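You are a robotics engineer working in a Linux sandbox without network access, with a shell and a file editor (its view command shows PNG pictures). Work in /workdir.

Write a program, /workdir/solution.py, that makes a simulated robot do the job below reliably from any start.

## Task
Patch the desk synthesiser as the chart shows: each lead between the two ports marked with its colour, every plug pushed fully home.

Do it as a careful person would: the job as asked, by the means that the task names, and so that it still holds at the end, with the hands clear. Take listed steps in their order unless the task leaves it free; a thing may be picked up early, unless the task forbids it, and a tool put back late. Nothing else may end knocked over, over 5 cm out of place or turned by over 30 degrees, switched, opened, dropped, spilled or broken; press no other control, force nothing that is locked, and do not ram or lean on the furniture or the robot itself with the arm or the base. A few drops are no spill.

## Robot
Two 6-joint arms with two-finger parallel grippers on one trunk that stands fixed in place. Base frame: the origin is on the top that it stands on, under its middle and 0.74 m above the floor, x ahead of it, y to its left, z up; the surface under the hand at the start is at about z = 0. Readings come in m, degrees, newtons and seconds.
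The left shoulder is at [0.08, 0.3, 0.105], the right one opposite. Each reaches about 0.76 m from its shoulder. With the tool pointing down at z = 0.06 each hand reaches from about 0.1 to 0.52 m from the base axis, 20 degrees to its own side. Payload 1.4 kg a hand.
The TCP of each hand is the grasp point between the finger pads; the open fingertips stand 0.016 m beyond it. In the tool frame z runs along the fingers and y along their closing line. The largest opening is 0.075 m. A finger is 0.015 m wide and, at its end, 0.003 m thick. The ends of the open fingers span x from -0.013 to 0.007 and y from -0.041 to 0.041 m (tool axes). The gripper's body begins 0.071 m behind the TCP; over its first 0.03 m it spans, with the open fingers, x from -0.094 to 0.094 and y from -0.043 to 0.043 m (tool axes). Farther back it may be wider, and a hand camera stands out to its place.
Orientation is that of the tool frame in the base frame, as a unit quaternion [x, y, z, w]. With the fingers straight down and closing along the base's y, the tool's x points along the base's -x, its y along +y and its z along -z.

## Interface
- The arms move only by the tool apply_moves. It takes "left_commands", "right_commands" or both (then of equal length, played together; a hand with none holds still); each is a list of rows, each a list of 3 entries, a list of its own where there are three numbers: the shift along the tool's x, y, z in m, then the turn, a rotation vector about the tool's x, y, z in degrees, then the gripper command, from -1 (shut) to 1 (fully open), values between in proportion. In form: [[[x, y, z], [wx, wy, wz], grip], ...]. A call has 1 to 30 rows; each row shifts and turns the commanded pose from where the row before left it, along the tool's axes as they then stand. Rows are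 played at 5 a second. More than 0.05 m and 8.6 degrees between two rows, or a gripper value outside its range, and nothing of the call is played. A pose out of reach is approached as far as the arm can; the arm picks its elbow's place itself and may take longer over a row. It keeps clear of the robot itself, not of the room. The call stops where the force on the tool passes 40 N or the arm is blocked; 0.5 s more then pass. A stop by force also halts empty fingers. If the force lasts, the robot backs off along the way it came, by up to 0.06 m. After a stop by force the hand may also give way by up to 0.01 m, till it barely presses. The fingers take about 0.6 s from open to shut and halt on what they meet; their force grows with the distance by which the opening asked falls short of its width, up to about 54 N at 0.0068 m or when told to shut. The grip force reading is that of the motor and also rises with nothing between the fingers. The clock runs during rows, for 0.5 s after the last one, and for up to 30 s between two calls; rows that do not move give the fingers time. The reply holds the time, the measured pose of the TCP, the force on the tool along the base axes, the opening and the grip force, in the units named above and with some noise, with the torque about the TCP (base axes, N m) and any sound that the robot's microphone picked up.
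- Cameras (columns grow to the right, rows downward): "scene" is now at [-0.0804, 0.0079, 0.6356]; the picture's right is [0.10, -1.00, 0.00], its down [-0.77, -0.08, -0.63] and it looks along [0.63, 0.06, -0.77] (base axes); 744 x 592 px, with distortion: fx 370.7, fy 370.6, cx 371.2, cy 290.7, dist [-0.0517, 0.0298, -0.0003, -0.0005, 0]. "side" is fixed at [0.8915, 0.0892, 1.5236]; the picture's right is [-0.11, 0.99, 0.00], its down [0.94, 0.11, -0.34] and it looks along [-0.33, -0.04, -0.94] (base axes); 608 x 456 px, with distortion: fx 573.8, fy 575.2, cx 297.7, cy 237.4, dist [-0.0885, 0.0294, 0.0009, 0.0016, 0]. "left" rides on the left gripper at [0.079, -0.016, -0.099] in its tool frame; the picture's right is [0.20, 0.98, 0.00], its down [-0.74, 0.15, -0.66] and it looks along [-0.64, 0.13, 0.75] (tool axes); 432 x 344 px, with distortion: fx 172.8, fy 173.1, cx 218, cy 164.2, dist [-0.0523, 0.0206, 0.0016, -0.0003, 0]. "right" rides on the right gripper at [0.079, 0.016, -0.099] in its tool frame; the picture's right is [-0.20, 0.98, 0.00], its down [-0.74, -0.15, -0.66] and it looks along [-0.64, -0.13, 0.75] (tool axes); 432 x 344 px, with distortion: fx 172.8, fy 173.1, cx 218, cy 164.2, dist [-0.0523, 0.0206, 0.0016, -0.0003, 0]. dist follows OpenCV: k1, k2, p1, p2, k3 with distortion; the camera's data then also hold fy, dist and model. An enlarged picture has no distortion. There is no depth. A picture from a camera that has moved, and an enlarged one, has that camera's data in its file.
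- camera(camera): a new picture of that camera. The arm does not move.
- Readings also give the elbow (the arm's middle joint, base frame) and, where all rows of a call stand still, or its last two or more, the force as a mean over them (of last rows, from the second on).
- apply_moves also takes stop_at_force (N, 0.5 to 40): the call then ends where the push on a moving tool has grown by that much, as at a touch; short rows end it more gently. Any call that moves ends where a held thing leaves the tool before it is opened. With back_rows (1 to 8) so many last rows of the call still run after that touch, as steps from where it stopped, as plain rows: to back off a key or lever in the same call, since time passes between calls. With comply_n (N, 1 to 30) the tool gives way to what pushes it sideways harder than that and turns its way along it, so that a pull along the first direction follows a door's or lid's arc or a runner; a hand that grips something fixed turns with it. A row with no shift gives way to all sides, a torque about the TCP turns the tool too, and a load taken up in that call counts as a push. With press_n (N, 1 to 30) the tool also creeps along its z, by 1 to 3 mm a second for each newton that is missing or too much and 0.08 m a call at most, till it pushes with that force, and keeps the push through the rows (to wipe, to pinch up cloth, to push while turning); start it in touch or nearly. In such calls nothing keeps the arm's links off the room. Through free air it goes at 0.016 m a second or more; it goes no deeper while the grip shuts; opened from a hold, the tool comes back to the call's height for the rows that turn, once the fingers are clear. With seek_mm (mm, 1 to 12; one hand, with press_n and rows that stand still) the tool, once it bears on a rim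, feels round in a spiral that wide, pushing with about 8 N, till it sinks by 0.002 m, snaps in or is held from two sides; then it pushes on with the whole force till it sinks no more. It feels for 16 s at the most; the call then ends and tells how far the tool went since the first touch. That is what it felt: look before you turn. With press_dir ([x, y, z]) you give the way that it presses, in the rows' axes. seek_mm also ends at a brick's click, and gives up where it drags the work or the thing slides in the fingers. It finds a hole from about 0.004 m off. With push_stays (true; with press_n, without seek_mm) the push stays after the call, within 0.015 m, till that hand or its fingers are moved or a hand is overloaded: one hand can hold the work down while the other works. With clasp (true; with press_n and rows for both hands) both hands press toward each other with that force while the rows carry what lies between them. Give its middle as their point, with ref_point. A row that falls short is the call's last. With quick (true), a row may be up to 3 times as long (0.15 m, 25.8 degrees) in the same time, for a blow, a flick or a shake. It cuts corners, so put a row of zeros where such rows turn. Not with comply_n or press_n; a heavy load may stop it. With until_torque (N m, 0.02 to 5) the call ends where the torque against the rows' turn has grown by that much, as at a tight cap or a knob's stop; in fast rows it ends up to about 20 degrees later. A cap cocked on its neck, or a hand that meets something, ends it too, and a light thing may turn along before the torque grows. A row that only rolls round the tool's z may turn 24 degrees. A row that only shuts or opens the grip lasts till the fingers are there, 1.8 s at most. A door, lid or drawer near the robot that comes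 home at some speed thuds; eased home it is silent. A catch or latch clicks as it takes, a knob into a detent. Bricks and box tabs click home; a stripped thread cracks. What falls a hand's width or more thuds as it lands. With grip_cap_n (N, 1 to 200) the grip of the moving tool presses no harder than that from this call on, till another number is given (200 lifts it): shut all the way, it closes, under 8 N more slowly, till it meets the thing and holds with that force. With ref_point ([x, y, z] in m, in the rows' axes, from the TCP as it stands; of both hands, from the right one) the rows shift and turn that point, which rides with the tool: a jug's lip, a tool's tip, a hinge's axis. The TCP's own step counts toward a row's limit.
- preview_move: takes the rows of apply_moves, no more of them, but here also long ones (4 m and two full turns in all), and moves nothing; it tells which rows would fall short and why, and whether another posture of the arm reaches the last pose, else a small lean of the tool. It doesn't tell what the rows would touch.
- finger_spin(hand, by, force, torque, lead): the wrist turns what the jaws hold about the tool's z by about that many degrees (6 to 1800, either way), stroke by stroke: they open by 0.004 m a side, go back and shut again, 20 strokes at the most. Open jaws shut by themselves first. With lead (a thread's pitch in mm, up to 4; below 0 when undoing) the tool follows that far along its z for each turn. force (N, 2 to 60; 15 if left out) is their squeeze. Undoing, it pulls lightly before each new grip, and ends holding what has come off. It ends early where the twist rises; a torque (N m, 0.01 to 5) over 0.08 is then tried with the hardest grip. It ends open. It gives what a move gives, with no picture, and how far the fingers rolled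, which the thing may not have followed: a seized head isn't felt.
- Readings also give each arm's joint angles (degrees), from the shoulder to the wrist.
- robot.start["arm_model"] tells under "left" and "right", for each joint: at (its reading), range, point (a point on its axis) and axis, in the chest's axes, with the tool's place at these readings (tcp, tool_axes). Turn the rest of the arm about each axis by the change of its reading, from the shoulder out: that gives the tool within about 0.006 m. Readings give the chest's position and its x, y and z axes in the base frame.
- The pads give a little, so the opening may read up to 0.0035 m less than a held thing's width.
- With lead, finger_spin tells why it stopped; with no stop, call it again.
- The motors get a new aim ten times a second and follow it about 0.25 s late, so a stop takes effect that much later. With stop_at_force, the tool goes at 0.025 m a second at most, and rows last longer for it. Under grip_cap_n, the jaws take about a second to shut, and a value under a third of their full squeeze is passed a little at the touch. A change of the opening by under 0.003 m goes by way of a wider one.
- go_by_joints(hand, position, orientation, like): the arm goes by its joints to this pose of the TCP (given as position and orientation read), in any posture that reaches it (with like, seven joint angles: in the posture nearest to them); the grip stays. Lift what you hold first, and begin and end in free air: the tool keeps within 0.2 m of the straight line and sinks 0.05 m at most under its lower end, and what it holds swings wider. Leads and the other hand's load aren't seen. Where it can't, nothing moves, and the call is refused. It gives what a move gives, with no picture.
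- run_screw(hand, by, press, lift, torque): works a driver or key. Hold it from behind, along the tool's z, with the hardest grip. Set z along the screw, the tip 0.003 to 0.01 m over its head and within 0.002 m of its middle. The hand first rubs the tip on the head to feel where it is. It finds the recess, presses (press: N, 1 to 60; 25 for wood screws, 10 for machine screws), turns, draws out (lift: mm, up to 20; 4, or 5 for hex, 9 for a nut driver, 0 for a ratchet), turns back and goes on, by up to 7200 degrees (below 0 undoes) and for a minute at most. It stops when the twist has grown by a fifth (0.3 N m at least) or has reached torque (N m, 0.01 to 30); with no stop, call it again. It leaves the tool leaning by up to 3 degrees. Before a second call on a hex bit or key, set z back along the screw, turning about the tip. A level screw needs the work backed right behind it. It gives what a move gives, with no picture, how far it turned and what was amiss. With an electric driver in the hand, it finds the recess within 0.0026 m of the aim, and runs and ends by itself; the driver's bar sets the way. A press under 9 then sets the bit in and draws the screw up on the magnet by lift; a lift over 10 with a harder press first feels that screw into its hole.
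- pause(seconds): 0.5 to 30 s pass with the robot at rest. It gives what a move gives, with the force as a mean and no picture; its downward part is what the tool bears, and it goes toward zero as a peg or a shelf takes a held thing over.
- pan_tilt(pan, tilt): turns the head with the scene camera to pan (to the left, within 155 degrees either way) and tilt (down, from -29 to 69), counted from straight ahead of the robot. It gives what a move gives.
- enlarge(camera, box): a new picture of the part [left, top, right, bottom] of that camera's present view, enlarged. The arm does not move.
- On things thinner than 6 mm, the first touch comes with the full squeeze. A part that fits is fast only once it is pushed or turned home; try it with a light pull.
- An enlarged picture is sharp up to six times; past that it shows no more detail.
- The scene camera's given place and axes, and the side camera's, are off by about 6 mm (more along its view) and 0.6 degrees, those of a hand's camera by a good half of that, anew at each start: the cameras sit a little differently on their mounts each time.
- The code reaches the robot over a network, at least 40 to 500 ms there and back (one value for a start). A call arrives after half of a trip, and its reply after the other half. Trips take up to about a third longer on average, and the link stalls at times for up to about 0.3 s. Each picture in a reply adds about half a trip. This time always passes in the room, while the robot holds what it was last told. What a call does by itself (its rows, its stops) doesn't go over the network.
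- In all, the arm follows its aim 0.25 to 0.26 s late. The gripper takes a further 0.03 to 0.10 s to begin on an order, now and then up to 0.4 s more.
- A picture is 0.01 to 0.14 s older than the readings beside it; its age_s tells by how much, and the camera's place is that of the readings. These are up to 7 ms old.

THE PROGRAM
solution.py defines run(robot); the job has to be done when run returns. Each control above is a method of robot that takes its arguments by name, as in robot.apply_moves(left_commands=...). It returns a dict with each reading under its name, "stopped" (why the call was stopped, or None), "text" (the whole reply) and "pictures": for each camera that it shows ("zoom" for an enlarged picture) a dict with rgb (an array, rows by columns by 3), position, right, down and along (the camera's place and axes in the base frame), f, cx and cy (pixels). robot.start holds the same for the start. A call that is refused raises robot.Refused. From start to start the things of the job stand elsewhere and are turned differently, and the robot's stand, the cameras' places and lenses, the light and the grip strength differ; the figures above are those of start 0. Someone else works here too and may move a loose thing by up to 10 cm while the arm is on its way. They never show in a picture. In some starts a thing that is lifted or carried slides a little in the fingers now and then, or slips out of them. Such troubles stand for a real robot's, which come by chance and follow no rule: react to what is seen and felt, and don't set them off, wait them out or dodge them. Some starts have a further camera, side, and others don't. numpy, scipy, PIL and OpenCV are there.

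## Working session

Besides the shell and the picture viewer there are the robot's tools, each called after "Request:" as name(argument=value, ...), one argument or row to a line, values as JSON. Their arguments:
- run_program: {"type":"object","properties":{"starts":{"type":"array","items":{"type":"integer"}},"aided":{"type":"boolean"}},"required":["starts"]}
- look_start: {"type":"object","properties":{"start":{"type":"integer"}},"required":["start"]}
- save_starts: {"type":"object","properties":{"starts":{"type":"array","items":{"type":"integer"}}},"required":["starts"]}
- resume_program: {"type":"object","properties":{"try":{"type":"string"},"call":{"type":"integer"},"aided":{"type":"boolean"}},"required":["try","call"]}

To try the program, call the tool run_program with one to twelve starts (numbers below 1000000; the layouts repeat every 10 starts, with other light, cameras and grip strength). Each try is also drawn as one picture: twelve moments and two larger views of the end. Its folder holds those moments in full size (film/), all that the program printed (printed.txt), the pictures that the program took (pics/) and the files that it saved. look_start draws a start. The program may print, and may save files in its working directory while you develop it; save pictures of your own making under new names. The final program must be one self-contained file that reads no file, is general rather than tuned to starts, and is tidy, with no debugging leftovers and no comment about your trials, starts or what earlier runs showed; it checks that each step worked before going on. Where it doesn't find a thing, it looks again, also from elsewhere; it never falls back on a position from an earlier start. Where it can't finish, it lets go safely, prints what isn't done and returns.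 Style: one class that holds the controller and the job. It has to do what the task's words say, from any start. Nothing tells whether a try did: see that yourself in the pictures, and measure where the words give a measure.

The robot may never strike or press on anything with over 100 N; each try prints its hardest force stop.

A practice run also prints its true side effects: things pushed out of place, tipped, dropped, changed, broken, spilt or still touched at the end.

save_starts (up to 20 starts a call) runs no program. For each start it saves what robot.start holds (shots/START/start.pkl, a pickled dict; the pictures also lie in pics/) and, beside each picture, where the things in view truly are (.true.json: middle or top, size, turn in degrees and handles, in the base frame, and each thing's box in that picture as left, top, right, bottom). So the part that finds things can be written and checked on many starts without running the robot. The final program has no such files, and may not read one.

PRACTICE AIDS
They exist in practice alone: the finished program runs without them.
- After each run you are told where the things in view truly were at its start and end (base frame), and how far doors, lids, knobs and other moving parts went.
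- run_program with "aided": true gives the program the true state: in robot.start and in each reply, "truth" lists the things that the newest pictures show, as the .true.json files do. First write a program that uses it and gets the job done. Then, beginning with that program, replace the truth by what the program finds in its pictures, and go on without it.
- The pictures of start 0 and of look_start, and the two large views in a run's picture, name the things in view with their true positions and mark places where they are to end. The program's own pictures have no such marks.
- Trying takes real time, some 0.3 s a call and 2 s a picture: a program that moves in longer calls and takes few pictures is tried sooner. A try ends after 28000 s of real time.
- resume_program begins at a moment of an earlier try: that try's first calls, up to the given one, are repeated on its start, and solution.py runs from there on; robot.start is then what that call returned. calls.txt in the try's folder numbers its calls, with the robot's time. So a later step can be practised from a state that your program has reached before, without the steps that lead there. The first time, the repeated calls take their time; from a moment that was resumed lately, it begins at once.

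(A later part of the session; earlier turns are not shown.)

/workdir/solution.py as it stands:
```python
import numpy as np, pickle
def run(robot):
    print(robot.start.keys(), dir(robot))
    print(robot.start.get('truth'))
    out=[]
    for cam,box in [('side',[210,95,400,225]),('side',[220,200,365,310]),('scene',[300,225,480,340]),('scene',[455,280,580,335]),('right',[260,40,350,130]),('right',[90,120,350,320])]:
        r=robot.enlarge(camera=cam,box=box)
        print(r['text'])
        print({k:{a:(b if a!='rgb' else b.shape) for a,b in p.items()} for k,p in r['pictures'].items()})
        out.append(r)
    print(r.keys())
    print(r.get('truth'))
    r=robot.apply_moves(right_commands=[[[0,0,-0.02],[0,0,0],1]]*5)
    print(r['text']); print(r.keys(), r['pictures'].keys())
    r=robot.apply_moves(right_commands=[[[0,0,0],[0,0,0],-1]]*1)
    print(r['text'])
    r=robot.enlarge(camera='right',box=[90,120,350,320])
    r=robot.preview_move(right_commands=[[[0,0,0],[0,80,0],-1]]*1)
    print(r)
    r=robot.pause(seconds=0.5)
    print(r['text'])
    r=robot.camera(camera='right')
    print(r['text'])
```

Request:
run_program(
  starts=[0],
  aided=true,
)

```text
start 0: the program ran to its end; ended at 7 s after 12 calls; force stops 0; side effects: none; picture: runs/002_start0/film.png
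truly, at the start (base frame, m): green synthesiser lead middle [0.339, -0.416, 0.003]; green patch plug middle [0.451, -0.425, 0.007], turned 63.0 degrees; green patch plug middle [0.435, -0.47, 0.007], turned -102.0 degrees; red synthesiser lead middle [0.518, -0.301, 0.012]; red patch plug middle [0.494, -0.192, 0.016], turned 136.0 degrees; red patch plug middle [0.542, -0.192, 0.016], turned 34.0 degrees; yellow synthesiser lead middle [0.398, -0.301, 0.012]; yellow patch plug middle [0.374, -0.192, 0.016], turned 134.0 degrees; yellow patch plug middle [0.422, -0.192, 0.016], turned 49.0 degrees; blue synthesiser lead middle [0.518, 0.341, 0.012]; blue patch plug middle [0.542, 0.232, 0.016], turned -33.0 degrees; blue patch plug middle [0.494, 0.232, 0.016], turned -132.0 degrees; white synthesiser lead middle [0.208, 0.456, 0.003]; white patch plug middle [0.283, 0.539, 0.007], turned 102.0 degrees; white patch plug middle [0.311, 0.5, 0.007], turned -30.0 degrees; orange synthesiser lead middle [0.398, 0.341, 0.012]
truly, at the end (base frame, m): green synthesiser lead middle [0.339, -0.416, 0.003]; green patch plug middle [0.451, -0.425, 0.007], turned 63.0 degrees; green patch plug middle [0.435, -0.47, 0.007], turned -102.0 degrees; red synthesiser lead middle [0.518, -0.301, 0.012]; red patch plug middle [0.494, -0.192, 0.016], turned 136.0 degrees; red patch plug middle [0.542, -0.192, 0.016], turned 34.0 degrees; yellow synthesiser lead middle [0.398, -0.301, 0.012]; yellow patch plug middle [0.374, -0.192, 0.016], turned 134.0 degrees; yellow patch plug middle [0.422, -0.192, 0.016], turned 49.0 degrees; blue synthesiser lead middle [0.518, 0.341, 0.012]; blue patch plug middle [0.542, 0.232, 0.016], turned -33.0 degrees; blue patch plug middle [0.494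, 0.232, 0.016], turned -132.0 degrees; white synthesiser lead middle [0.208, 0.456, 0.003]; white patch plug middle [0.283, 0.539, 0.007], turned 102.0 degrees; white patch plug middle [0.311, 0.5, 0.007], turned -30.0 degrees; orange synthesiser lead middle [0.398, 0.341, 0.012]
'yellow synthesiser lead', 'centre': [0.398, -0.301, 0.012], 'corners': [[0.374, -0.224, 0.016], [0.381, -0.361, 0.011], [0.415, -0.361, 0.011], [0.422, -0.224, 0.016]], 'top_z': 0.016}, {'name': 'yellow patch plug', 'centre': [0.374, -0.192, 0.016], 'size': [0.014, 0.014, 0.068], 'yaw': 134.0, 'tilt': 90, 'foot_top_z': [0.009, 0.023]}, {'name': 'yellow patch plug', 'centre': [0.422, -0.192, 0.016], 'size': [0.014, 0.014, 0.068], 'yaw': 49.0, 'tilt': 90, 'foot_top_z': [0.009, 0.023]}, {'name': 'blue synthesiser lead', 'centre': [0.518, 0.341, 0.012], 'corners': [[0.501, 0.401, 0.011], [0.494, 0.264, 0.016], [0.542, 0.264, 0.016], [0.535, 0.401, 0.011]], 'top_z': 0.016}, {'name': 'blue patch plug', 'centre': [0.542, 0.232, 0.016], 'size': [0.014, 0.014, 0.068], 'yaw': -33.0, 'tilt': 90, 'foot_top_z': [0.009, 0.023]}, {'name': 'blue patch plug', 'centre': [0.494, 0.232, 0.016], 'size': [0.014, 0.014, 0.068], 'yaw': -132.0, 'tilt': 90, 'foot_top_z': [0.009, 0.023]}, {'name': 'white synthesiser lead', 'centre': [0.208, 0.456, 0.003], 'corners': [[0.149, 0.436, 0.002], [0.169, 0.408, 0.002], [0.285, 0.481, 0.007], [0.257, 0.521, 0.007]], 'top_z': 0.007}, {'name': 'white patch plug', 'centre': [0.283, 0.539, 0.007], 'size': [0.014, 0.014, 0.068], 'yaw': 102.0, 'tilt': 90, 'foot_top_z': [0.0, 0.014]}, {'name': 'white patch plug', 'centre': [0.311, 0.5, 0.007], 'size': [0.014, 0.014, 0.068], 'yaw': -30.0, 'tilt': 90, 'foot_top_z': [0.0, 0.014]}, {'name': 'orange synthesiser lead', 'centre': [0.398, 0.341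, 0.012], 'corners': [[0.381, 0.401, 0.011], [0.374, 0.264, 0.016], [0.422, 0.264, 0.016], [0.415, 0.401, 0.011]], 'top_z': 0.016}], 'pictures': {}}
time: 6.8
left_position: [0.3966, 0.2967, 0.1152]
left_orientation: [-0.002, 1.0, -0.001, -0.009]
left_ft_force: [-0.4, -0.8, 1.0]
left_mean force: [0.01, -0.2, -0.45]
left_moment: [-0.03, -0.02, 0.01]
left_gripper_width: 0.075
left_grasp_force: 0.1
left_joint angles: [0.4, 25.2, 0.0, 76.0, 79.7, 89.9, 0.6]
left_elbow: [0.1937, 0.2976, 0.3446]
right_position: [0.3972, -0.2955, 0.1466]
right_orientation: [0.0, 1.0, 0.004, -0.011]
right_ft_force: [0.1, 0.3, -0.2]
right_mean force: [0.01, -0.07, -0.16]
right_moment: [-0.03, 0.03, -0.01]
right_gripper_width: 0.0002
right_grasp_force: 42.1
right_joint angles: [0.5, 26.6, 0.0, 66.9, 87.7, 89.6, 0.5]
right_elbow: [0.1985, -0.2997, 0.3405]
chest position: [-0.0002, 0.0001, 0.105]
chest axes: [[1.0, 0.0, 0.0], [0.0, 1.0, 0.0], [0.0, 0.0, 1.0]]
head pan, tilt: [5.6, 50.8]
taken
```

```bash
cd /workdir; ls -R runs | head -50; cut -c1-500 runs/002_start0/printed.txt | grep -v '^left_\|^chest\|^head' | head -90; cat runs/002_start0/calls.txt
```

```text
runs:
002_start0

runs/002_start0:
calls.txt
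film
film.png
pics
printed.txt
solution.py

runs/002_start0/film:
00_0s.png
01_0s.png
02_0s.png
03_5s.png
04_5s.png
05_5s.png
06_5s.png
07_5s.png
08_5s.png
09_7s.png
10_7s.png
11_7s.png

runs/002_start0/pics:
000_left.json
000_left.png
000_right.json
000_right.png
000_scene.json
000_scene.png
000_side.json
000_side.png
001_zoom.json
001_zoom.png
002_zoom.json
002_zoom.png
003_zoom.json
003_zoom.png
004_zoom.json
004_zoom.png
005_zoom.json
005_zoom.png
006_zoom.json
006_zoom.png
009_zoom.json
009_zoom.png
013_right.json
013_right.png
dict_keys(['stopped', 'text', 'time', 'left_position', 'left_orientation', 'left_ft_force', 'left_moment', 'left_gripper_width', 'left_grasp_force', 'left_joint angles', 'left_elbow', 'right_position', 'right_orientation', 'right_ft_force', 'right_moment', 'right_gripper_width', 'right_grasp_force', 'right_joint angles', 'right_elbow', 'chest position', 'chest axes', 'head pan, tilt', 'truth', 'pictures', 'arm_model']) ['Refused', '__class__', '__delattr__', '__dict__', '__dir__', '__doc__', '__
[{'name': 'green synthesiser lead', 'centre': [0.339, -0.416, 0.003], 'corners': [[0.277, -0.421, 0.002], [0.405, -0.459, 0.007], [0.421, -0.414, 0.007], [0.287, -0.385, 0.002]], 'top_z': 0.007}, {'name': 'green patch plug', 'centre': [0.451, -0.425, 0.007], 'size': [0.014, 0.014, 0.068], 'yaw': 63.0, 'tilt': 90, 'foot_top_z': [0.0, 0.014]}, {'name': 'green patch plug', 'centre': [0.435, -0.47, 0.007], 'size': [0.014, 0.014, 0.068], 'yaw': -102.0, 'tilt': 90, 'foot_top_z': [0.0, 0.014]}, {'name'
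3.17 times; it has an f, cx and cy of its own
{'zoom': {'position': array([0.8915, 0.0892, 1.5236]), 'right': array([-0.1125,  0.9936,  0.    ]), 'down': array([ 0.9362,  0.106 , -0.3352]), 'along': array([-0.3331, -0.0377, -0.9421]), 'f': 1821.7, 'cx': 280.9, 'cy': 474.2, 'age_s': 0.036, 'rgb': (454, 608, 3)}}
4.13 times; it has an f, cx and cy of its own
{'zoom': {'position': array([0.8915, 0.0892, 1.5236]), 'right': array([-0.1125,  0.9936,  0.    ]), 'down': array([ 0.9362,  0.106 , -0.3352]), 'along': array([-0.3331, -0.0377, -0.9421]), 'f': 2369.7, 'cx': 325.7, 'cy': 154.4, 'age_s': 0.05, 'rgb': (454, 608, 3)}}
4.11 times; it has an f, cx and cy of its own
{'zoom': {'position': array([-0.0804,  0.0079,  0.6356]), 'right': array([ 0.0984, -0.9951,  0.    ]), 'down': array([-0.7707, -0.0762, -0.6326]), 'along': array([ 0.6295,  0.0622, -0.7745]), 'f': 1525.2, 'cx': 293.6, 'cy': 328.8, 'age_s': 0.025, 'rgb': (590, 744, 3)}}
5.82 times; it has an f, cx and cy of its own
{'zoom': {'position': array([-0.0804,  0.0079,  0.6356]), 'right': array([ 0.0984, -0.9951,  0.    ]), 'down': array([-0.7707, -0.0762, -0.6326]), 'along': array([ 0.6295,  0.0622, -0.7745]), 'f': 2156.0, 'cx': -488.9, 'cy': 195.5, 'age_s': 0.045, 'rgb': (590, 744, 3)}}
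3.63 times; it has an f, cx and cy of its own
{'zoom': {'position': array([ 0.321 , -0.2789,  0.2231]), 'right': array([ 2.024e-01,  9.793e-01, -9.000e-04]), 'down': array([ 0.7575, -0.1561,  0.634 ]), 'along': array([ 0.6208, -0.1289, -0.7733]), 'f': 626.7, 'cx': -109.1, 'cy': 467.6, 'age_s': 0.051, 'rgb': (343, 432, 3)}}
1.61 times; it has an f, cx and cy of its own
{'zoom': {'position': array([ 0.321 , -0.2789,  0.2231]), 'right': array([ 2.025e-01,  9.793e-01, -9.000e-04]), 'down': array([ 0.7575, -0.1561,  0.6339]), 'along': array([ 0.6208, -0.1289, -0.7733]), 'f': 278.7, 'cx': 212.4, 'cy': 79.2, 'age_s': 0.052, 'rgb': (343, 432, 3)}}
dict_keys(['stopped', 'text', '1.61 times; it has an f, cx and cy of its own', 'truth', 'pictures'])
[{'name': 'green synthesiser lead', 'centre': [0.339, -0.416, 0.003], 'corners': [[0.277, -0.421, 0.002], [0.405, -0.459, 0.007], [0.421, -0.414, 0.007], [0.287, -0.385, 0.002]], 'top_z': 0.007}, {'name': 'green patch plug', 'centre': [0.451, -0.425, 0.007], 'size': [0.014, 0.014, 0.068], 'yaw': 63.0, 'tilt': 90, 'foot_top_z': [0.0, 0.014]}, {'name': 'green patch plug', 'centre': [0.435, -0.47, 0.007], 'size': [0.014, 0.014, 0.068], 'yaw': -102.0, 'tilt': 90, 'foot_top_z': [0.0, 0.014]}, {'name'
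time: 3.5
right_position: [0.3973, -0.2956, 0.1467]
right_orientation: [0.0, 1.0, 0.003, -0.011]
right_ft_force: [-3.6, -0.2, -2.3]
right_moment: [-0.01, -0.02, 0.03]
right_gripper_width: 0.0752
right_grasp_force: 0.0
right_joint angles: [0.5, 26.6, 0.0, 66.9, 87.7, 89.6, 0.5]
right_elbow: [0.1985, -0.2997, 0.3405]
right hand out of reach, approached as far as the arm can: row 2 (row 2: joint 4 at its end (1 is at the shoulder); short by 0.015 m and 0.0 degrees)
right joints allow a turn about the tool's z of: [120.0, -120.0]
dict_keys(['stopped', 'text', 'time', 'left_position', 'left_orientation', 'left_ft_force', 'left_moment', 'left_gripper_width', 'left_grasp_force', 'left_joint angles', 'left_elbow', 'right_position', 'right_orientation', 'right_ft_force', 'right_moment', 'right_gripper_width', 'right_grasp_force', 'right_joint angles', 'right_elbow', 'right hand out of reach, approached as far as the arm can', "right joints allow a turn about the tool's z of", 'chest position', 'chest axes', 'head pan, tilt', 
time: 4.8
right_position: [0.3973, -0.2958, 0.1466]
right_orientation: [0.0, 1.0, 0.003, -0.011]
right_ft_force: [-0.5, 0.4, 0.4]
right_mean force: [-1.62, 0.08, -0.87]
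right_moment: [0.01, 0.02, -0.02]
right_gripper_width: 0.0002
right_grasp_force: 41.5
right_joint angles: [0.5, 26.6, 0.0, 66.9, 87.7, 89.6, 0.5]
right_elbow: [0.1985, -0.2997, 0.3405]
right joints allow a turn about the tool's z of: [120.0, -120.0]
{'stopped': None, 'text': 'right hand would fall short: row 1 (row 1: joint 4 at its end (1 is at the shoulder); short by 0.001 m and 80.0 degrees; no clear posture reaches the last pose from here)', 'right hand would fall short': 'row 1 (row 1: joint 4 at its end (1 is at the shoulder); short by 0.001 m and 80.0 degrees; no clear posture reaches the last pose from here)', 'truth': [{'name': 'green synthesiser lead', 'centre': [0.339, -0.416, 0.003], 'corners': [[0.277, -0.421, 0.002], [0.405, -
time: 6.8
right_position: [0.3972, -0.2955, 0.1466]
right_orientation: [0.0, 1.0, 0.004, -0.011]
right_ft_force: [0.1, 0.3, -0.2]
right_mean force: [0.01, -0.07, -0.16]
right_moment: [-0.03, 0.03, -0.01]
right_gripper_width: 0.0002
right_grasp_force: 42.1
right_joint angles: [0.5, 26.6, 0.0, 66.9, 87.7, 89.6, 0.5]
right_elbow: [0.1985, -0.2997, 0.3405]
taken
1 0.2 s enlarge
2 0.6 s enlarge
3 0.9 s enlarge
4 1.4 s enlarge
5 1.8 s enlarge
6 2.2 s enlarge
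7 3.5 s apply_moves
8 4.8 s apply_moves
9 5.1 s enlarge
10 5.5 s preview_move
11 6.8 s pause
12 7.0 s camera
```

```bash
cd /workdir; cat > tools.py <<'EOF'
import cv2,numpy as np,sys
def mont(files,out,cols=3,size=None,labels=True):
    ims=[cv2.imread(f) if isinstance(f,str) else f for f in files]
    if size is None: size=(max(i.shape[1] for i in ims),max(i.shape[0] for i in ims))
    T=[]
    for k,i in enumerate(ims):
        s=min(size[0]/i.shape[1],size[1]/i.shape[0])
        j=cv2.resize(i,(int(i.shape[1]*s),int(i.shape[0]*s)),interpolation=cv2.INTER_AREA if s<1 else cv2.INTER_CUBIC)
        c=np.zeros((size[1],size[0],3),np.uint8); c[:j.shape[0],:j.shape[1]]=j
        if labels and isinstance(files[k],str): cv2.putText(c,files[k].split('/')[-1],(3,14),0,0.5,(0,255,255),1)
        T.append(c)
    while len(T)%cols: T.append(np.zeros_like(T[0]))
    cv2.imwrite(out,np.vstack([np.hstack(T[i:i+cols]) for i in range(0,len(T),cols)]))
if __name__=='__main__':
    mont(sys.argv[4:],sys.argv[1],int(sys.argv[2]),tuple(map(int,sys.argv[3].split('x'))))
EOF
python3 tools.py tmp/m.png 3 640x500 runs/002_start0/pics/00[1-6]_zoom.png runs/002_start0/pics/009_zoom.png runs/002_start0/pics/013_right.png  runs/002_start0/pics/000_right.png
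```

```text
(no output)
```

View /workdir/tmp/m.png

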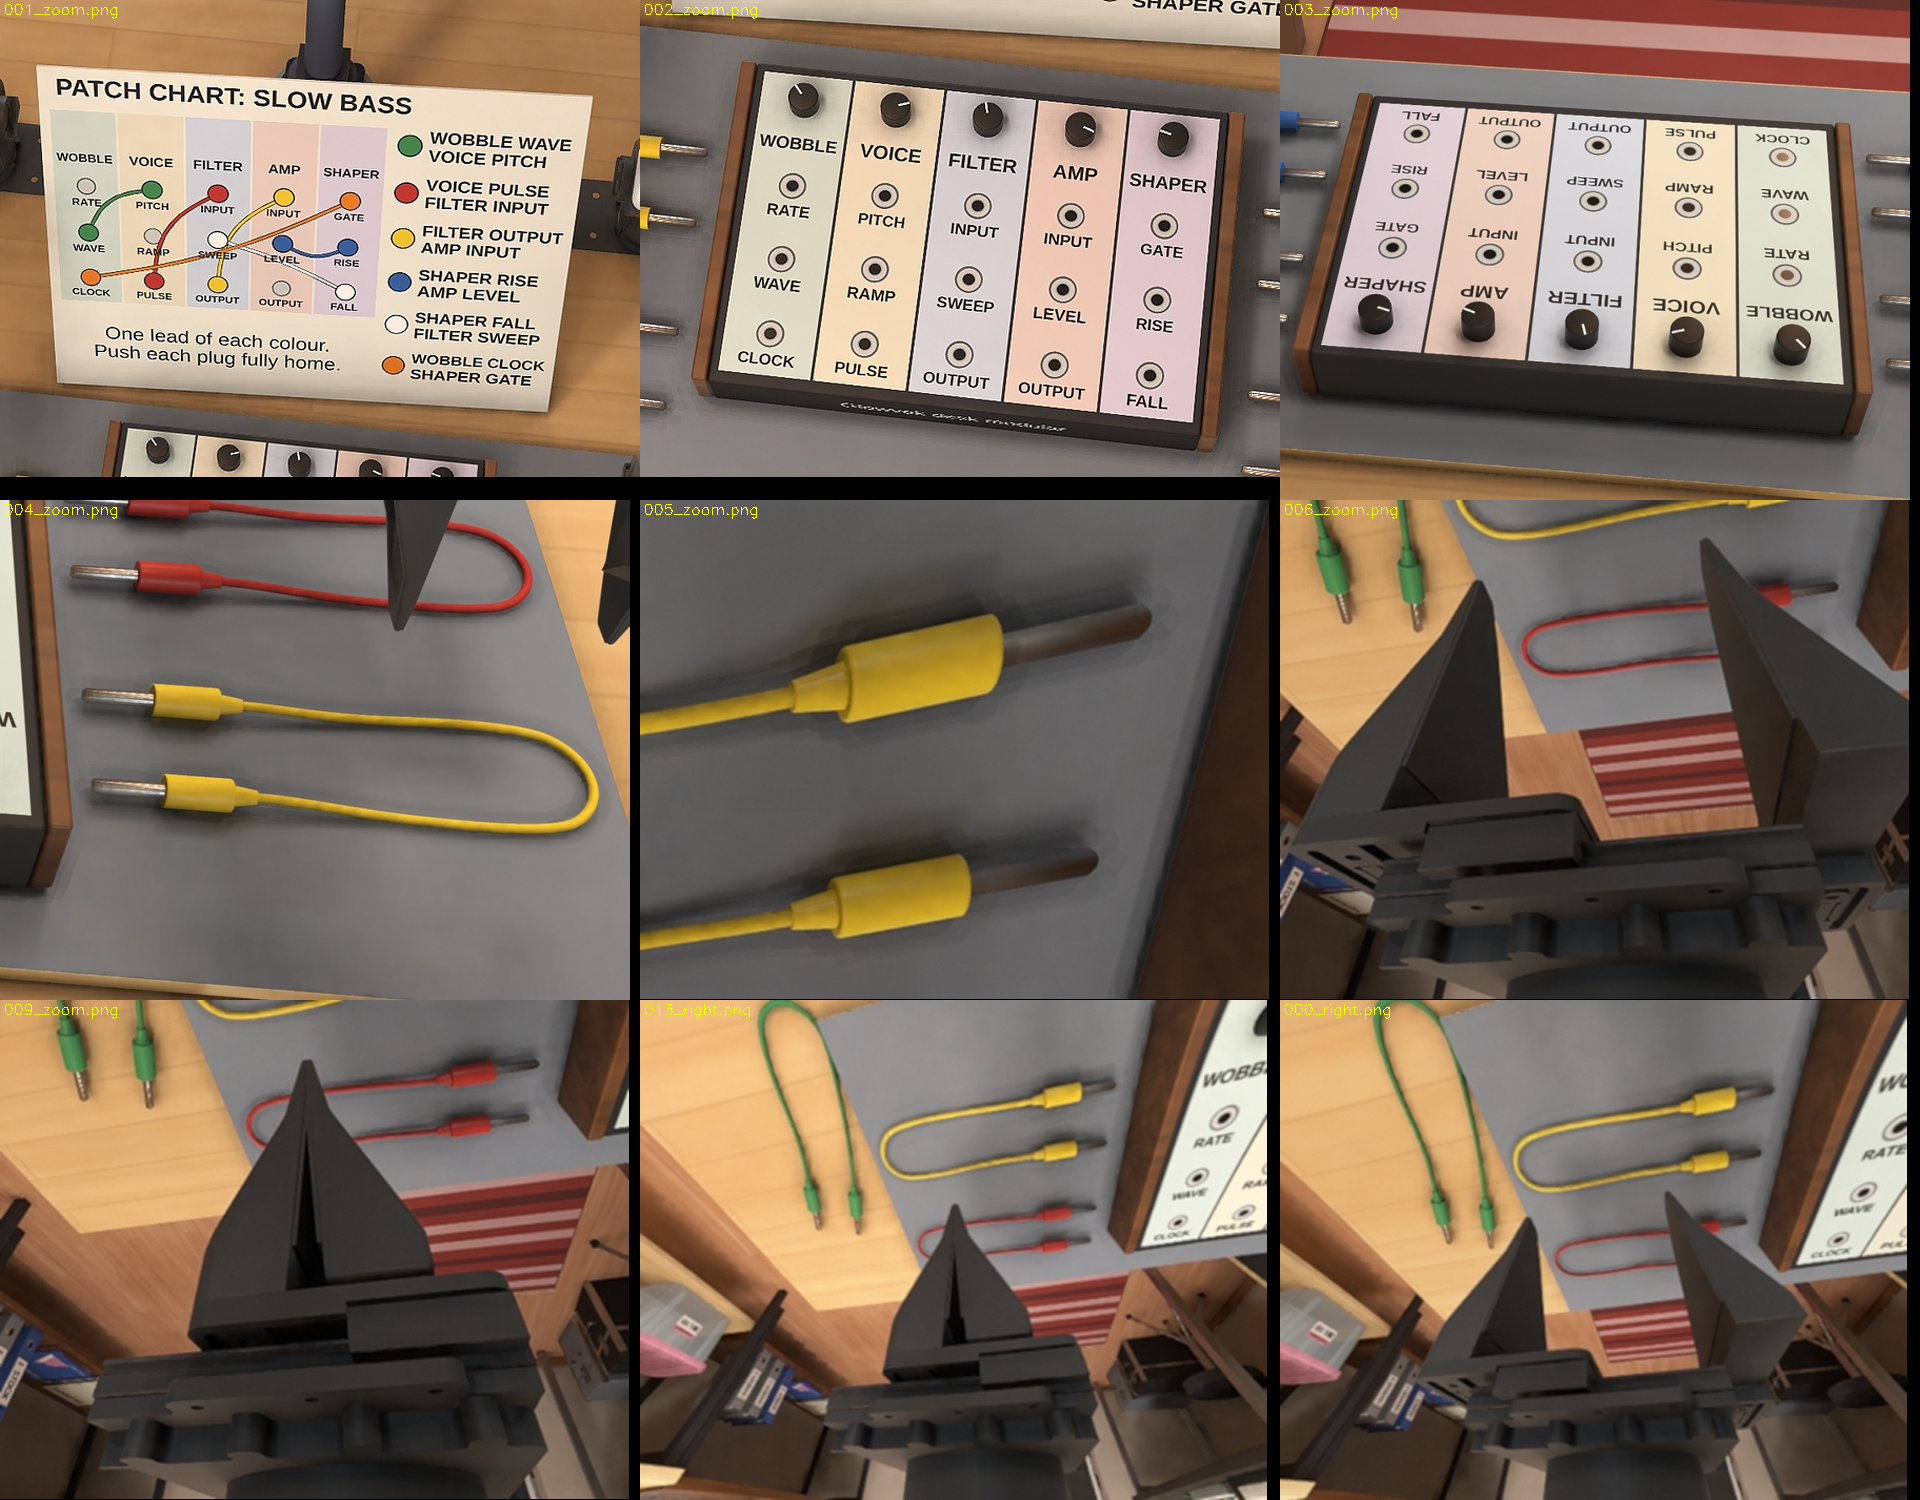

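View /workdir/runs/002_start0/film.png

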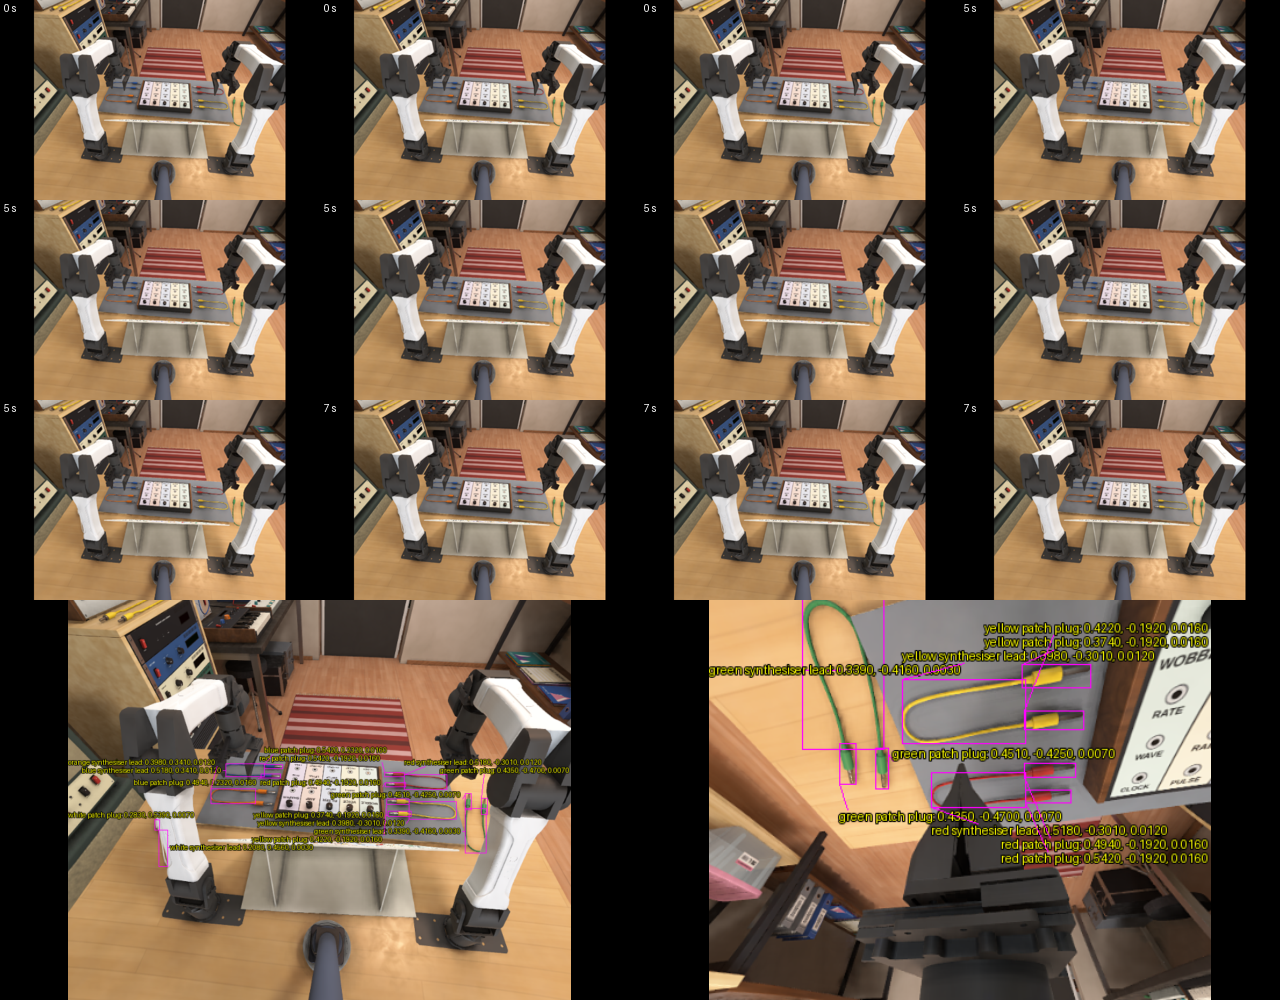

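```bash
cd /workdir; cat > geo0.py <<'EOF'
import json,cv2,numpy as np
np.set_printoptions(precision=4,suppress=True,linewidth=150)
def load(p):
    c=json.load(open(p+'.json')); c={k:(np.array(v) if isinstance(v,list) else v) for k,v in c.items()}
    c['rgb']=cv2.imread(p+'.png')[:,:,::-1].copy(); return c
def ray(c,u,v):
    d=c['along']+c['right']*(u-c['cx'])/c['f']+c['down']*(v-c['cy'])/c['f']; return d/np.linalg.norm(d)
def tri(cs,uvs):
    A=np.zeros((3,3));b=np.zeros(3)
    for c,(u,v) in zip(cs,uvs):
        d=ray(c,u,v);P=np.eye(3)-np.outer(d,d);A+=P;b+=P@c['position']
    return np.linalg.solve(A,b)
def onz(c,u,v,z):
    d=ray(c,u,v); return c['position']+d*(z-c['position'][2])/d[2]
if __name__=='__main__':
    s=load('runs/002_start0/pics/002_zoom'); h=load('runs/002_start0/pics/003_zoom')
    S=np.array([[792,185],[781,259],[770,333],[884,195],[874,269],[864,344],[977,206],[968,279],[959,354],[1070,216],[1062,289],[1054,365],[1164,226],[1157,300],[1149,375]],float); S[:,0]-=640; S/=640/608
    H=np.array([[1787,275],[1784,213],[1782,157],[1687,268],[1688,207],[1689,151],[1587,261],[1593,201],[1597,145],[1489,254],[1498,194],[1506,139],[1392,247],[1405,188],[1416,133]],float); H[:,0]-=1280; H/=500/590
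    for a,b in zip(S,H): print(tri([s,h],[a,b]))
EOF
python3 geo0.py; python3 - <<'EOF'
import pickle,numpy as np
np.set_printoptions(precision=3,suppress=True,linewidth=150)
for i in range(20):
    s=pickle.load(open(f'/workdir/shots/{i}/start.pkl','rb'))
    p=s['pictures']
    print(i,s['left_position'],s['right_position'],s['head pan, tilt'],p['scene']['position'],p['scene']['f'],p['left']['f'],p['right']['f'],p['left']['rgb'].shape,p['side']['position'],s['chest position'])
EOF
```

```text
[ 0.4025 -0.0892  0.0624]
[ 0.4508 -0.089   0.0622]
[ 0.4981 -0.0891  0.0619]
[ 0.4026 -0.0319  0.0617]
[ 0.4507 -0.0317  0.0614]
[ 0.4985 -0.0316  0.061 ]
[0.4032 0.026  0.0605]
[0.4507 0.0258 0.0606]
[0.4984 0.0262 0.0607]
[0.4033 0.0836 0.06  ]
[0.4508 0.0836 0.0606]
[0.4989 0.0839 0.06  ]
[0.4035 0.1415 0.0594]
[0.4513 0.1414 0.0594]
[0.4988 0.1414 0.0598]
0 [0.3966, 0.2969, 0.1152] [0.3977, -0.296, 0.1205] [5.6, 50.8] [-0.08   0.008  0.636] 370.7 172.8 172.8 (344, 432, 3) [0.891 0.089 1.524] [-0.0002, 0.0001, 0.105]
1 [0.3972, 0.2957, 0.1156] [0.3978, -0.2957, 0.1207] [4.6, 55.2] [-0.085  0.006  0.629] 374.5 172.8 172.8 (344, 432, 3) [ 0.747 -0.161  1.181] [-0.0, 0.0001, 0.105]
2 [0.3969, 0.2959, 0.1158] [0.3974, -0.2959, 0.1206] [2.6, 59.5] [-0.09   0.003  0.624] 339.4 172.8 172.8 (344, 432, 3) [ 0.643 -0.061  1.583] [0.0002, -0.0, 0.105]
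3 [0.3981, 0.2963, 0.1169] [0.3967, -0.2959, 0.121] [-1.8, 59.8] [-0.09  -0.002  0.624] 368.3 172.8 172.8 (344, 432, 3) [0.738 0.119 1.203] [-0.0001, -0.0, 0.1049]
4 [0.3965, 0.2966, 0.1146] [0.3982, -0.2957, 0.1205] [-4.0, 58.0] [-0.088 -0.005  0.626] 320.4 172.8 172.8 (344, 432, 3) [0.661 0.115 1.591] [0.0001, 0.0, 0.105]
5 [0.3977, 0.2957, 0.1054] [0.3957, -0.2955, 0.1226] [-10.5, 59.4] [-0.091 -0.013  0.624] 306.7 172.8 172.8 (344, 432, 3) [ 0.763 -0.261  1.143] [-0.0001, 0.0002, 0.105]
6 [0.3956, 0.296, 0.1196] [0.3969, -0.2959, 0.1223] [5.9, 50.8] [-0.08   0.008  0.636] 304.9 172.8 172.8 (344, 432, 3) [0.474 0.317 1.222] [0.0002, -0.0001, 0.1049]
7 [0.398, 0.2962, 0.1163] [0.3973, -0.2957, 0.1208] [-0.6, 53.2] [-0.083 -0.001  0.632] 353.4 172.8 172.8 (344, 432, 3) [ 0.82  -0.148  1.179] [0.0001, -0.0002, 0.1049]
8 [0.3969, 0.2961, 0.1197] [0.3984, -0.2961, 0.125] [3.3, 55.0] [-0.085  0.004  0.63 ] 356.7 172.8 172.8 (344, 432, 3) [ 0.65  -0.109  1.553] [0.0001, 0.0, 0.105]
9 [0.3967, 0.296, 0.115] [0.3988, -0.2966, 0.1206] [4.7, 56.8] [-0.087  0.006  0.627] 394.1 172.8 172.8 (344, 432, 3) [0.669 0.059 1.584] [0.0001, -0.0001, 0.105]
10 [0.3966, 0.2971, 0.1153] [0.3975, -0.2956, 0.1207] [3.6, 58.6] [-0.089  0.004  0.625] 352.1 172.8 172.8 (344, 432, 3) [0.893 0.039 1.524] [0.0001, -0.0, 0.105]
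11 [0.3976, 0.2956, 0.1152] [0.3976, -0.2958, 0.1205] [6.2, 56.2] [-0.086  0.008  0.628] 389.3 172.8 172.8 (344, 432, 3) [ 0.372 -0.085  1.575] [0.0, 0.0001, 0.105]
12 [0.3968, 0.2959, 0.1159] [0.3974, -0.296, 0.1206] [3.1, 56.9] [-0.087  0.004  0.627] 318.0 172.8 172.8 (344, 432, 3) [ 0.668 -0.24   1.557] [0.0001, 0.0001, 0.1051]
13 [0.3981, 0.2959, 0.1168] [0.3969, -0.2957, 0.1212] [0.2, 50.0] [-0.078  0.     0.635] 304.7 172.8 172.8 (344, 432, 3) [ 0.794 -0.055  1.558] [0.0, 0.0, 0.1049]
14 [0.3968, 0.2967, 0.1148] [0.3982, -0.2958, 0.1206] [-1.9, 57.6] [-0.088 -0.003  0.626] 310.2 172.8 172.8 (344, 432, 3) [0.754 0.118 1.573] [0.0001, -0.0001, 0.105]
15 [0.3976, 0.2957, 0.1054] [0.3959, -0.2954, 0.1225] [-13.5, 54.1] [-0.086 -0.018  0.631] 305.2 172.8 172.8 (344, 432, 3) [0.866 0.021 1.486] [-0.0, -0.0001, 0.1051]
16 [0.3955, 0.296, 0.1197] [0.397, -0.296, 0.1224] [7.3, 53.7] [-0.084  0.01   0.632] 338.6 172.8 172.8 (344, 432, 3) [ 0.924 -0.107  1.525] [0.0001, 0.0001, 0.105]
17 [0.3979, 0.2962, 0.1161] [0.3967, -0.2958, 0.1206] [-2.1, 55.3] [-0.085 -0.003  0.629] 405.3 172.8 172.8 (344, 432, 3) [ 0.75  -0.155  1.2  ] [-0.0001, 0.0, 0.105]
18 [0.3968, 0.2962, 0.1199] [0.3981, -0.296, 0.1248] [3.5, 56.0] [-0.086  0.004  0.629] 319.9 172.8 172.8 (344, 432, 3) [ 0.751 -0.154  1.167] [0.0001, 0.0001, 0.1048]
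19 [0.3971, 0.2959, 0.1149] [0.3985, -0.2966, 0.1206] [4.2, 58.4] [-0.089  0.005  0.625] 357.5 172.8 172.8 (344, 432, 3) [0.911 0.002 1.523] [0.0002, -0.0, 0.1049]
```

```bash
cd /workdir; cat > base.py <<'EOF'
import numpy as np, cv2, pickle
from scipy.spatial.transform import Rotation as Rot
np.set_printoptions(precision=4,suppress=True,linewidth=170)
UP=np.array([0,0,1.])
def unit(v):
    v=np.asarray(v,float); return v/np.linalg.norm(v)
def rot(axis,deg): return Rot.from_rotvec(np.radians(deg)*unit(axis)).as_matrix()
def pose(p,R):
    T=np.eye(4);T[:3,:3]=R;T[:3,3]=p;return T
def inv(T): return pose(-T[:3,:3].T@T[:3,3],T[:3,:3].T)
def aim(yaw,lean):
    """tool down, -x toward yaw, fingers leaning toward yaw by lean"""
    return rot(UP,yaw)@rot([0,1,0],180-lean)
class Kin:
    def __init__(s,m,chest):
        k=[0,1,3,4,5,6]
        s.at=np.array(m['at'])[k]; s.rng=np.array(m['range'])[k]
        s.pt=np.array(m['point'])[k]+chest; s.ax=np.array([unit(a) for a in np.array(m['axis'])[k]])
        s.T0=pose(np.array(m['tcp'])+chest,Rot.from_matrix(np.array(m['tool_axes']).T).as_matrix())
        s.sg=np.sign(s.ax[0][2])
    def fk(s,q):
        T=np.eye(4)
        for i in range(6):
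            R=rot(s.ax[i],q[i]-s.at[i]); T=T@pose(s.pt[i]-R@s.pt[i],R)
        return T@s.T0
    def ik(s,T):
        R=T[:3,:3]; W=T[:3,3]+R@[-0.044,0,-0.1663]-[s.pt[0][0],s.pt[0][1],s.pt[1][2]]
        a=np.arctan2(W[1],W[0]); out=np.array([np.cos(a),np.sin(a),0]); side=np.array([-out[1],out[0],0])
        z=R[:,2]; q5=np.arcsin(np.clip(z@side,-1,1)); pitch=np.arctan2(z@out,z[2])%(2*np.pi)
        x0=out*np.cos(pitch)-UP*np.sin(pitch); y0=np.cross(z,x0)
        q6=np.arctan2(R[:,0]@y0,R[:,0]@x0)
        r=W@out-0.02-0.0739*np.sin(pitch); h=W[2]-0.0739*np.cos(pitch)
        A,B=0.2641,0.2522
        c=(r*r+h*h-A*A-B*B)/(2*A*B)
        if abs(c)>1: return None
        e=np.arccos(c); q2=np.arctan2(r,h)-np.arctan2(B*np.sin(e),A+B*c); q3=e+np.radians(13.76)
        q=np.degrees([s.sg*a,q2,q3,pitch-q2-q3,-s.sg*q5,s.sg*q6]); q[4]+=90
        return q
    def margin(s,T):
        q=s.ik(T)
        if q is None: return -99
        return min((q-s.rng[:,0]).min(),(s.rng[:,1]-q).min(),q[2]-13.76-8)
class Base:
    def __init__(s,robot):
        s.r=robot; s.last=robot.start
        am=robot.start.get('arm_model') or ARM
        s.kin={h:Kin(am[h],np.array([0,0,0.105])) for h in('left','right')}
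        s.cmd={h:s.read(h) for h in('left','right')}
        s.grip={h:1.0 if s.last[h+'_gripper_width']>0.06 else -1 for h in('left','right')}
        s.n=0
    def read(s,h): return pose(s.last[h+'_position'],Rot.from_quat(s.last[h+'_orientation']).as_matrix())
    def q(s,h): return np.array(s.last[h+'_joint angles'])[[0,1,3,4,5,6]]
    def rows(s,A,B,step,turn,g):
        rv=Rot.from_matrix(A[:3,:3].T@B[:3,:3]).as_rotvec()
        n=int(max(1,np.ceil(np.linalg.norm(B[:3,3]-A[:3,3])/step),np.ceil(np.degrees(np.linalg.norm(rv))/turn)))
        out=[]
        for i in range(n):
            R=A[:3,:3]@Rot.from_rotvec(rv*i/n).as_matrix()
            out.append([(R.T@(B[:3,3]-A[:3,3])/n).tolist(),np.degrees(rv/n).tolist(),float(g)])
        return out
    def move(s,h,Ts,step=0.03,turn=7,grip=None,hold=0,tag='',**kw):
        if not isinstance(Ts,list): Ts=[Ts]
        if grip is not None: s.grip[h]=grip
        rows=[];A=s.cmd[h]
        for T in Ts: rows+=s.rows(A,T,step,turn,s.grip[h]);A=T
        rows+=[[[0,0,0],[0,0,0],float(s.grip[h])]]*hold
        for i in range(0,len(rows),30):
            s.last=s.r.apply_moves(**{h+'_commands':rows[i:i+30]},**kw)
            if s.last['stopped']: break
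        s.cmd[h]=A
        s.show(h,tag)
        if s.last['stopped']: s.cmd[h]=s.read(h)
    def show(s,h,tag=''):
        T=s.read(h);A=s.cmd[h]
        extra=[l for l in s.last['text'].split('\n') if not l.startswith(('left_','right_','chest','head','time')) and 'allow a turn' not in l]
        print(f"{s.last['time']:.1f}",tag,h,'p',T[:3,3],'err',np.round(1000*(T[:3,3]-A[:3,3]),1),np.round(np.degrees(Rot.from_matrix(T[:3,:3]@A[:3,:3].T).as_rotvec()),1),'F',s.last[h+'_ft_force'],'w',s.last[h+'_gripper_width'],s.last[h+'_grasp_force'],'q',s.q(h),s.last['stopped'] or '',extra or '')
    def zoom_at(s,cam,P,half,pic=None):
        c=pic or s.cams[cam]
        d=np.array(P)-c['position']; z=d@c['along']; u=c['cx']+c['f']*(d@c['right'])/z; v=c['cy']+c['f']*(d@c['down'])/z
        H,W=c['rgb'].shape[:2]; w=min(c['f']*half/z,W/2); hh=w*H/W
        u=np.clip(u,w,W-w);v=np.clip(v,hh,H-hh)
        r=s.r.enlarge(camera=cam,box=[int(u-w),int(v-hh),int(u+w),int(v+hh)])
        s.truth=r.get('truth')
        return r['pictures']['zoom']
    def tr(s,name):
        t=[(x['centre'],x.get('tilt'),x.get('yaw')) for x in s.last.get('truth',[]) if x['name']==name+' patch plug']
        print('   truth',name,t); return t
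EOF
python3 - <<'EOF'
import pickle
s=pickle.load(open('/workdir/shots/0/start.pkl','rb'))
open('/workdir/base.py','a').write('ARM='+repr(s['arm_model'])+'\n')
EOF
python3 - <<'EOF'
import sys; sys.path.insert(0,'/workdir')
from base import *
for h in ('left','right'):
    k=Kin(ARM[h],np.array([0,0,.105]))
    for q in ([30,40,80,20,60,50],[-20,60,50,-20,120,-80]):
        print(q,k.ik(k.fk(np.array(q,float))))
k=Kin(ARM['right'],np.array([0,0,.105]))
for z in (0.012,0.075,0.12,0.16,0.2):
  for lean in (-20,0,15,25,35,45):
    o=[]
    for yaw in (0,45,90):
        rs=[r for r in np.arange(0.05,0.8,0.01) if k.margin(pose([0.06+r,-0.3,z],aim(yaw,lean)))>2]
        o.append((round(float(min(rs)),2),round(float(max(rs)),2)) if rs else None)
    print(z,lean,o)
EOF
cat > e1.py <<'EOF'
def run(robot):
    b=Base(robot); b.cams=robot.start['pictures']
    h='right'; T=b.cmd[h].copy()
    b.move(h,T,hold=1,tag='zero'); b.move(h,T,hold=1,tag='zero')
    for d in ([0,0,-0.02],[0,0,-0.018],[0,0,-0.016],[0,0,-0.014],[0.002,0,-0.014],[0.004,0,-0.014],[0.006,0,-0.014],[0.006,0.002,-0.014],[0.006,0.004,-0.014],[0.006,0.006,-0.014],[0.006,0.008,-0.014],[0,0,0]):
        b.move(h,pose(T[:3,3]+d,T[:3,:3]),tag=str(d))
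    c=b.cams['scene']
    P=np.array([0.42,-0.08,0.33]); v=unit(P-c['position'])
    z=unit(np.cross(UP,v)); 
    for y in (v,-v):
        R=np.array([np.cross(y,z),y,z]).T
        print(b.kin[h].ik(pose(P,R)))
    b.move(h,pose([0.45,-0.25,0.25],aim(20,60)))
    k=0
    for y in (v,np.cross(z,v),-v,-np.cross(z,v)):
        R=np.array([np.cross(y,z),y,z]).T
        T=pose(P,R); print(b.kin[h].ik(T))
        if b.kin[h].margin(T)<0: continue
        b.last=robot.go_by_joints(hand=h,position=P.tolist(),orientation=Rot.from_matrix(R).as_quat().tolist()); b.cmd[h]=T; b.show(h,'gbj')
        b.move(h,T,grip=-0.6,hold=3)
        p1=b.zoom_at('scene',P-0.08*z,0.16); p2=b.zoom_at('scene',P-0.02*z,0.07)
        pickle.dump((b.read(h),p1,p2),open(f'g{k}.pkl','wb'));k+=1
EOF
cat base.py e1.py > solution.py
```

```text
[30, 40, 80, 20, 60, 50] [30.0043 40.0252 79.9963 19.9737 60.0044 49.9988]
[-20, 60, 50, -20, 120, -80] [-19.9929  60.0361  49.9315 -19.9736 120.0076 -79.9985]
[30, 40, 80, 20, 60, 50] [30.0013 40.0091 80.0276 19.9649 59.9965 50.0064]
[-20, 60, 50, -20, 120, -80] [-20.0033  60.0192  49.9823 -19.9987 119.9926 -79.9983]
0.012 -20 [(0.05, 0.35), (0.05, 0.39), (0.05, 0.5)]
0.012 0 [(0.05, 0.46), (0.05, 0.47), (0.05, 0.5)]
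0.012 15 [(0.05, 0.53), (0.05, 0.52), (0.05, 0.5)]
0.012 25 [(0.05, 0.57), (0.05, 0.55), (0.07, 0.5)]
0.012 35 [(0.09, 0.61), (0.06, 0.58), (0.15, 0.49)]
0.012 45 [(0.14, 0.66), (0.1, 0.61), (0.26, 0.48)]
0.075 -20 [(0.05, 0.28), (0.05, 0.33), (0.05, 0.46)]
0.075 0 [(0.05, 0.42), (0.05, 0.44), (0.05, 0.47)]
0.075 15 [(0.05, 0.5), (0.05, 0.5), (0.07, 0.46)]
0.075 25 [(0.05, 0.55), (0.07, 0.53), (0.1, 0.46)]
0.075 35 [(0.06, 0.59), (0.09, 0.56), (0.15, 0.44)]
0.075 45 [(0.1, 0.64), (0.11, 0.59), (0.26, 0.42)]
0.12 -20 [None, (0.14, 0.21), (0.12, 0.41)]
0.12 0 [(0.07, 0.38), (0.08, 0.39), (0.11, 0.42)]
0.12 15 [(0.06, 0.48), (0.07, 0.47), (0.13, 0.41)]
0.12 25 [(0.05, 0.53), (0.09, 0.51), (0.15, 0.4)]
0.12 35 [(0.06, 0.57), (0.11, 0.54), (0.2, 0.38)]
0.12 45 [(0.09, 0.62), (0.13, 0.57), None]
0.16 -20 [None, None, (0.23, 0.32)]
0.16 0 [(0.15, 0.3), (0.16, 0.31), (0.19, 0.34)]
0.16 15 [(0.09, 0.44), (0.12, 0.42), (0.22, 0.32)]
0.16 25 [(0.07, 0.5), (0.12, 0.48), None]
0.16 35 [(0.06, 0.55), (0.13, 0.51), None]
0.16 45 [(0.09, 0.6), (0.15, 0.55), None]
0.2 -20 [None, None, None]
0.2 0 [None, None, None]
0.2 15 [(0.15, 0.39), (0.19, 0.35), None]
0.2 25 [(0.11, 0.47), (0.16, 0.43), None]
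0.2 35 [(0.08, 0.52), (0.16, 0.48), None]
0.2 45 [(0.09, 0.57), (0.17, 0.52), None]
```

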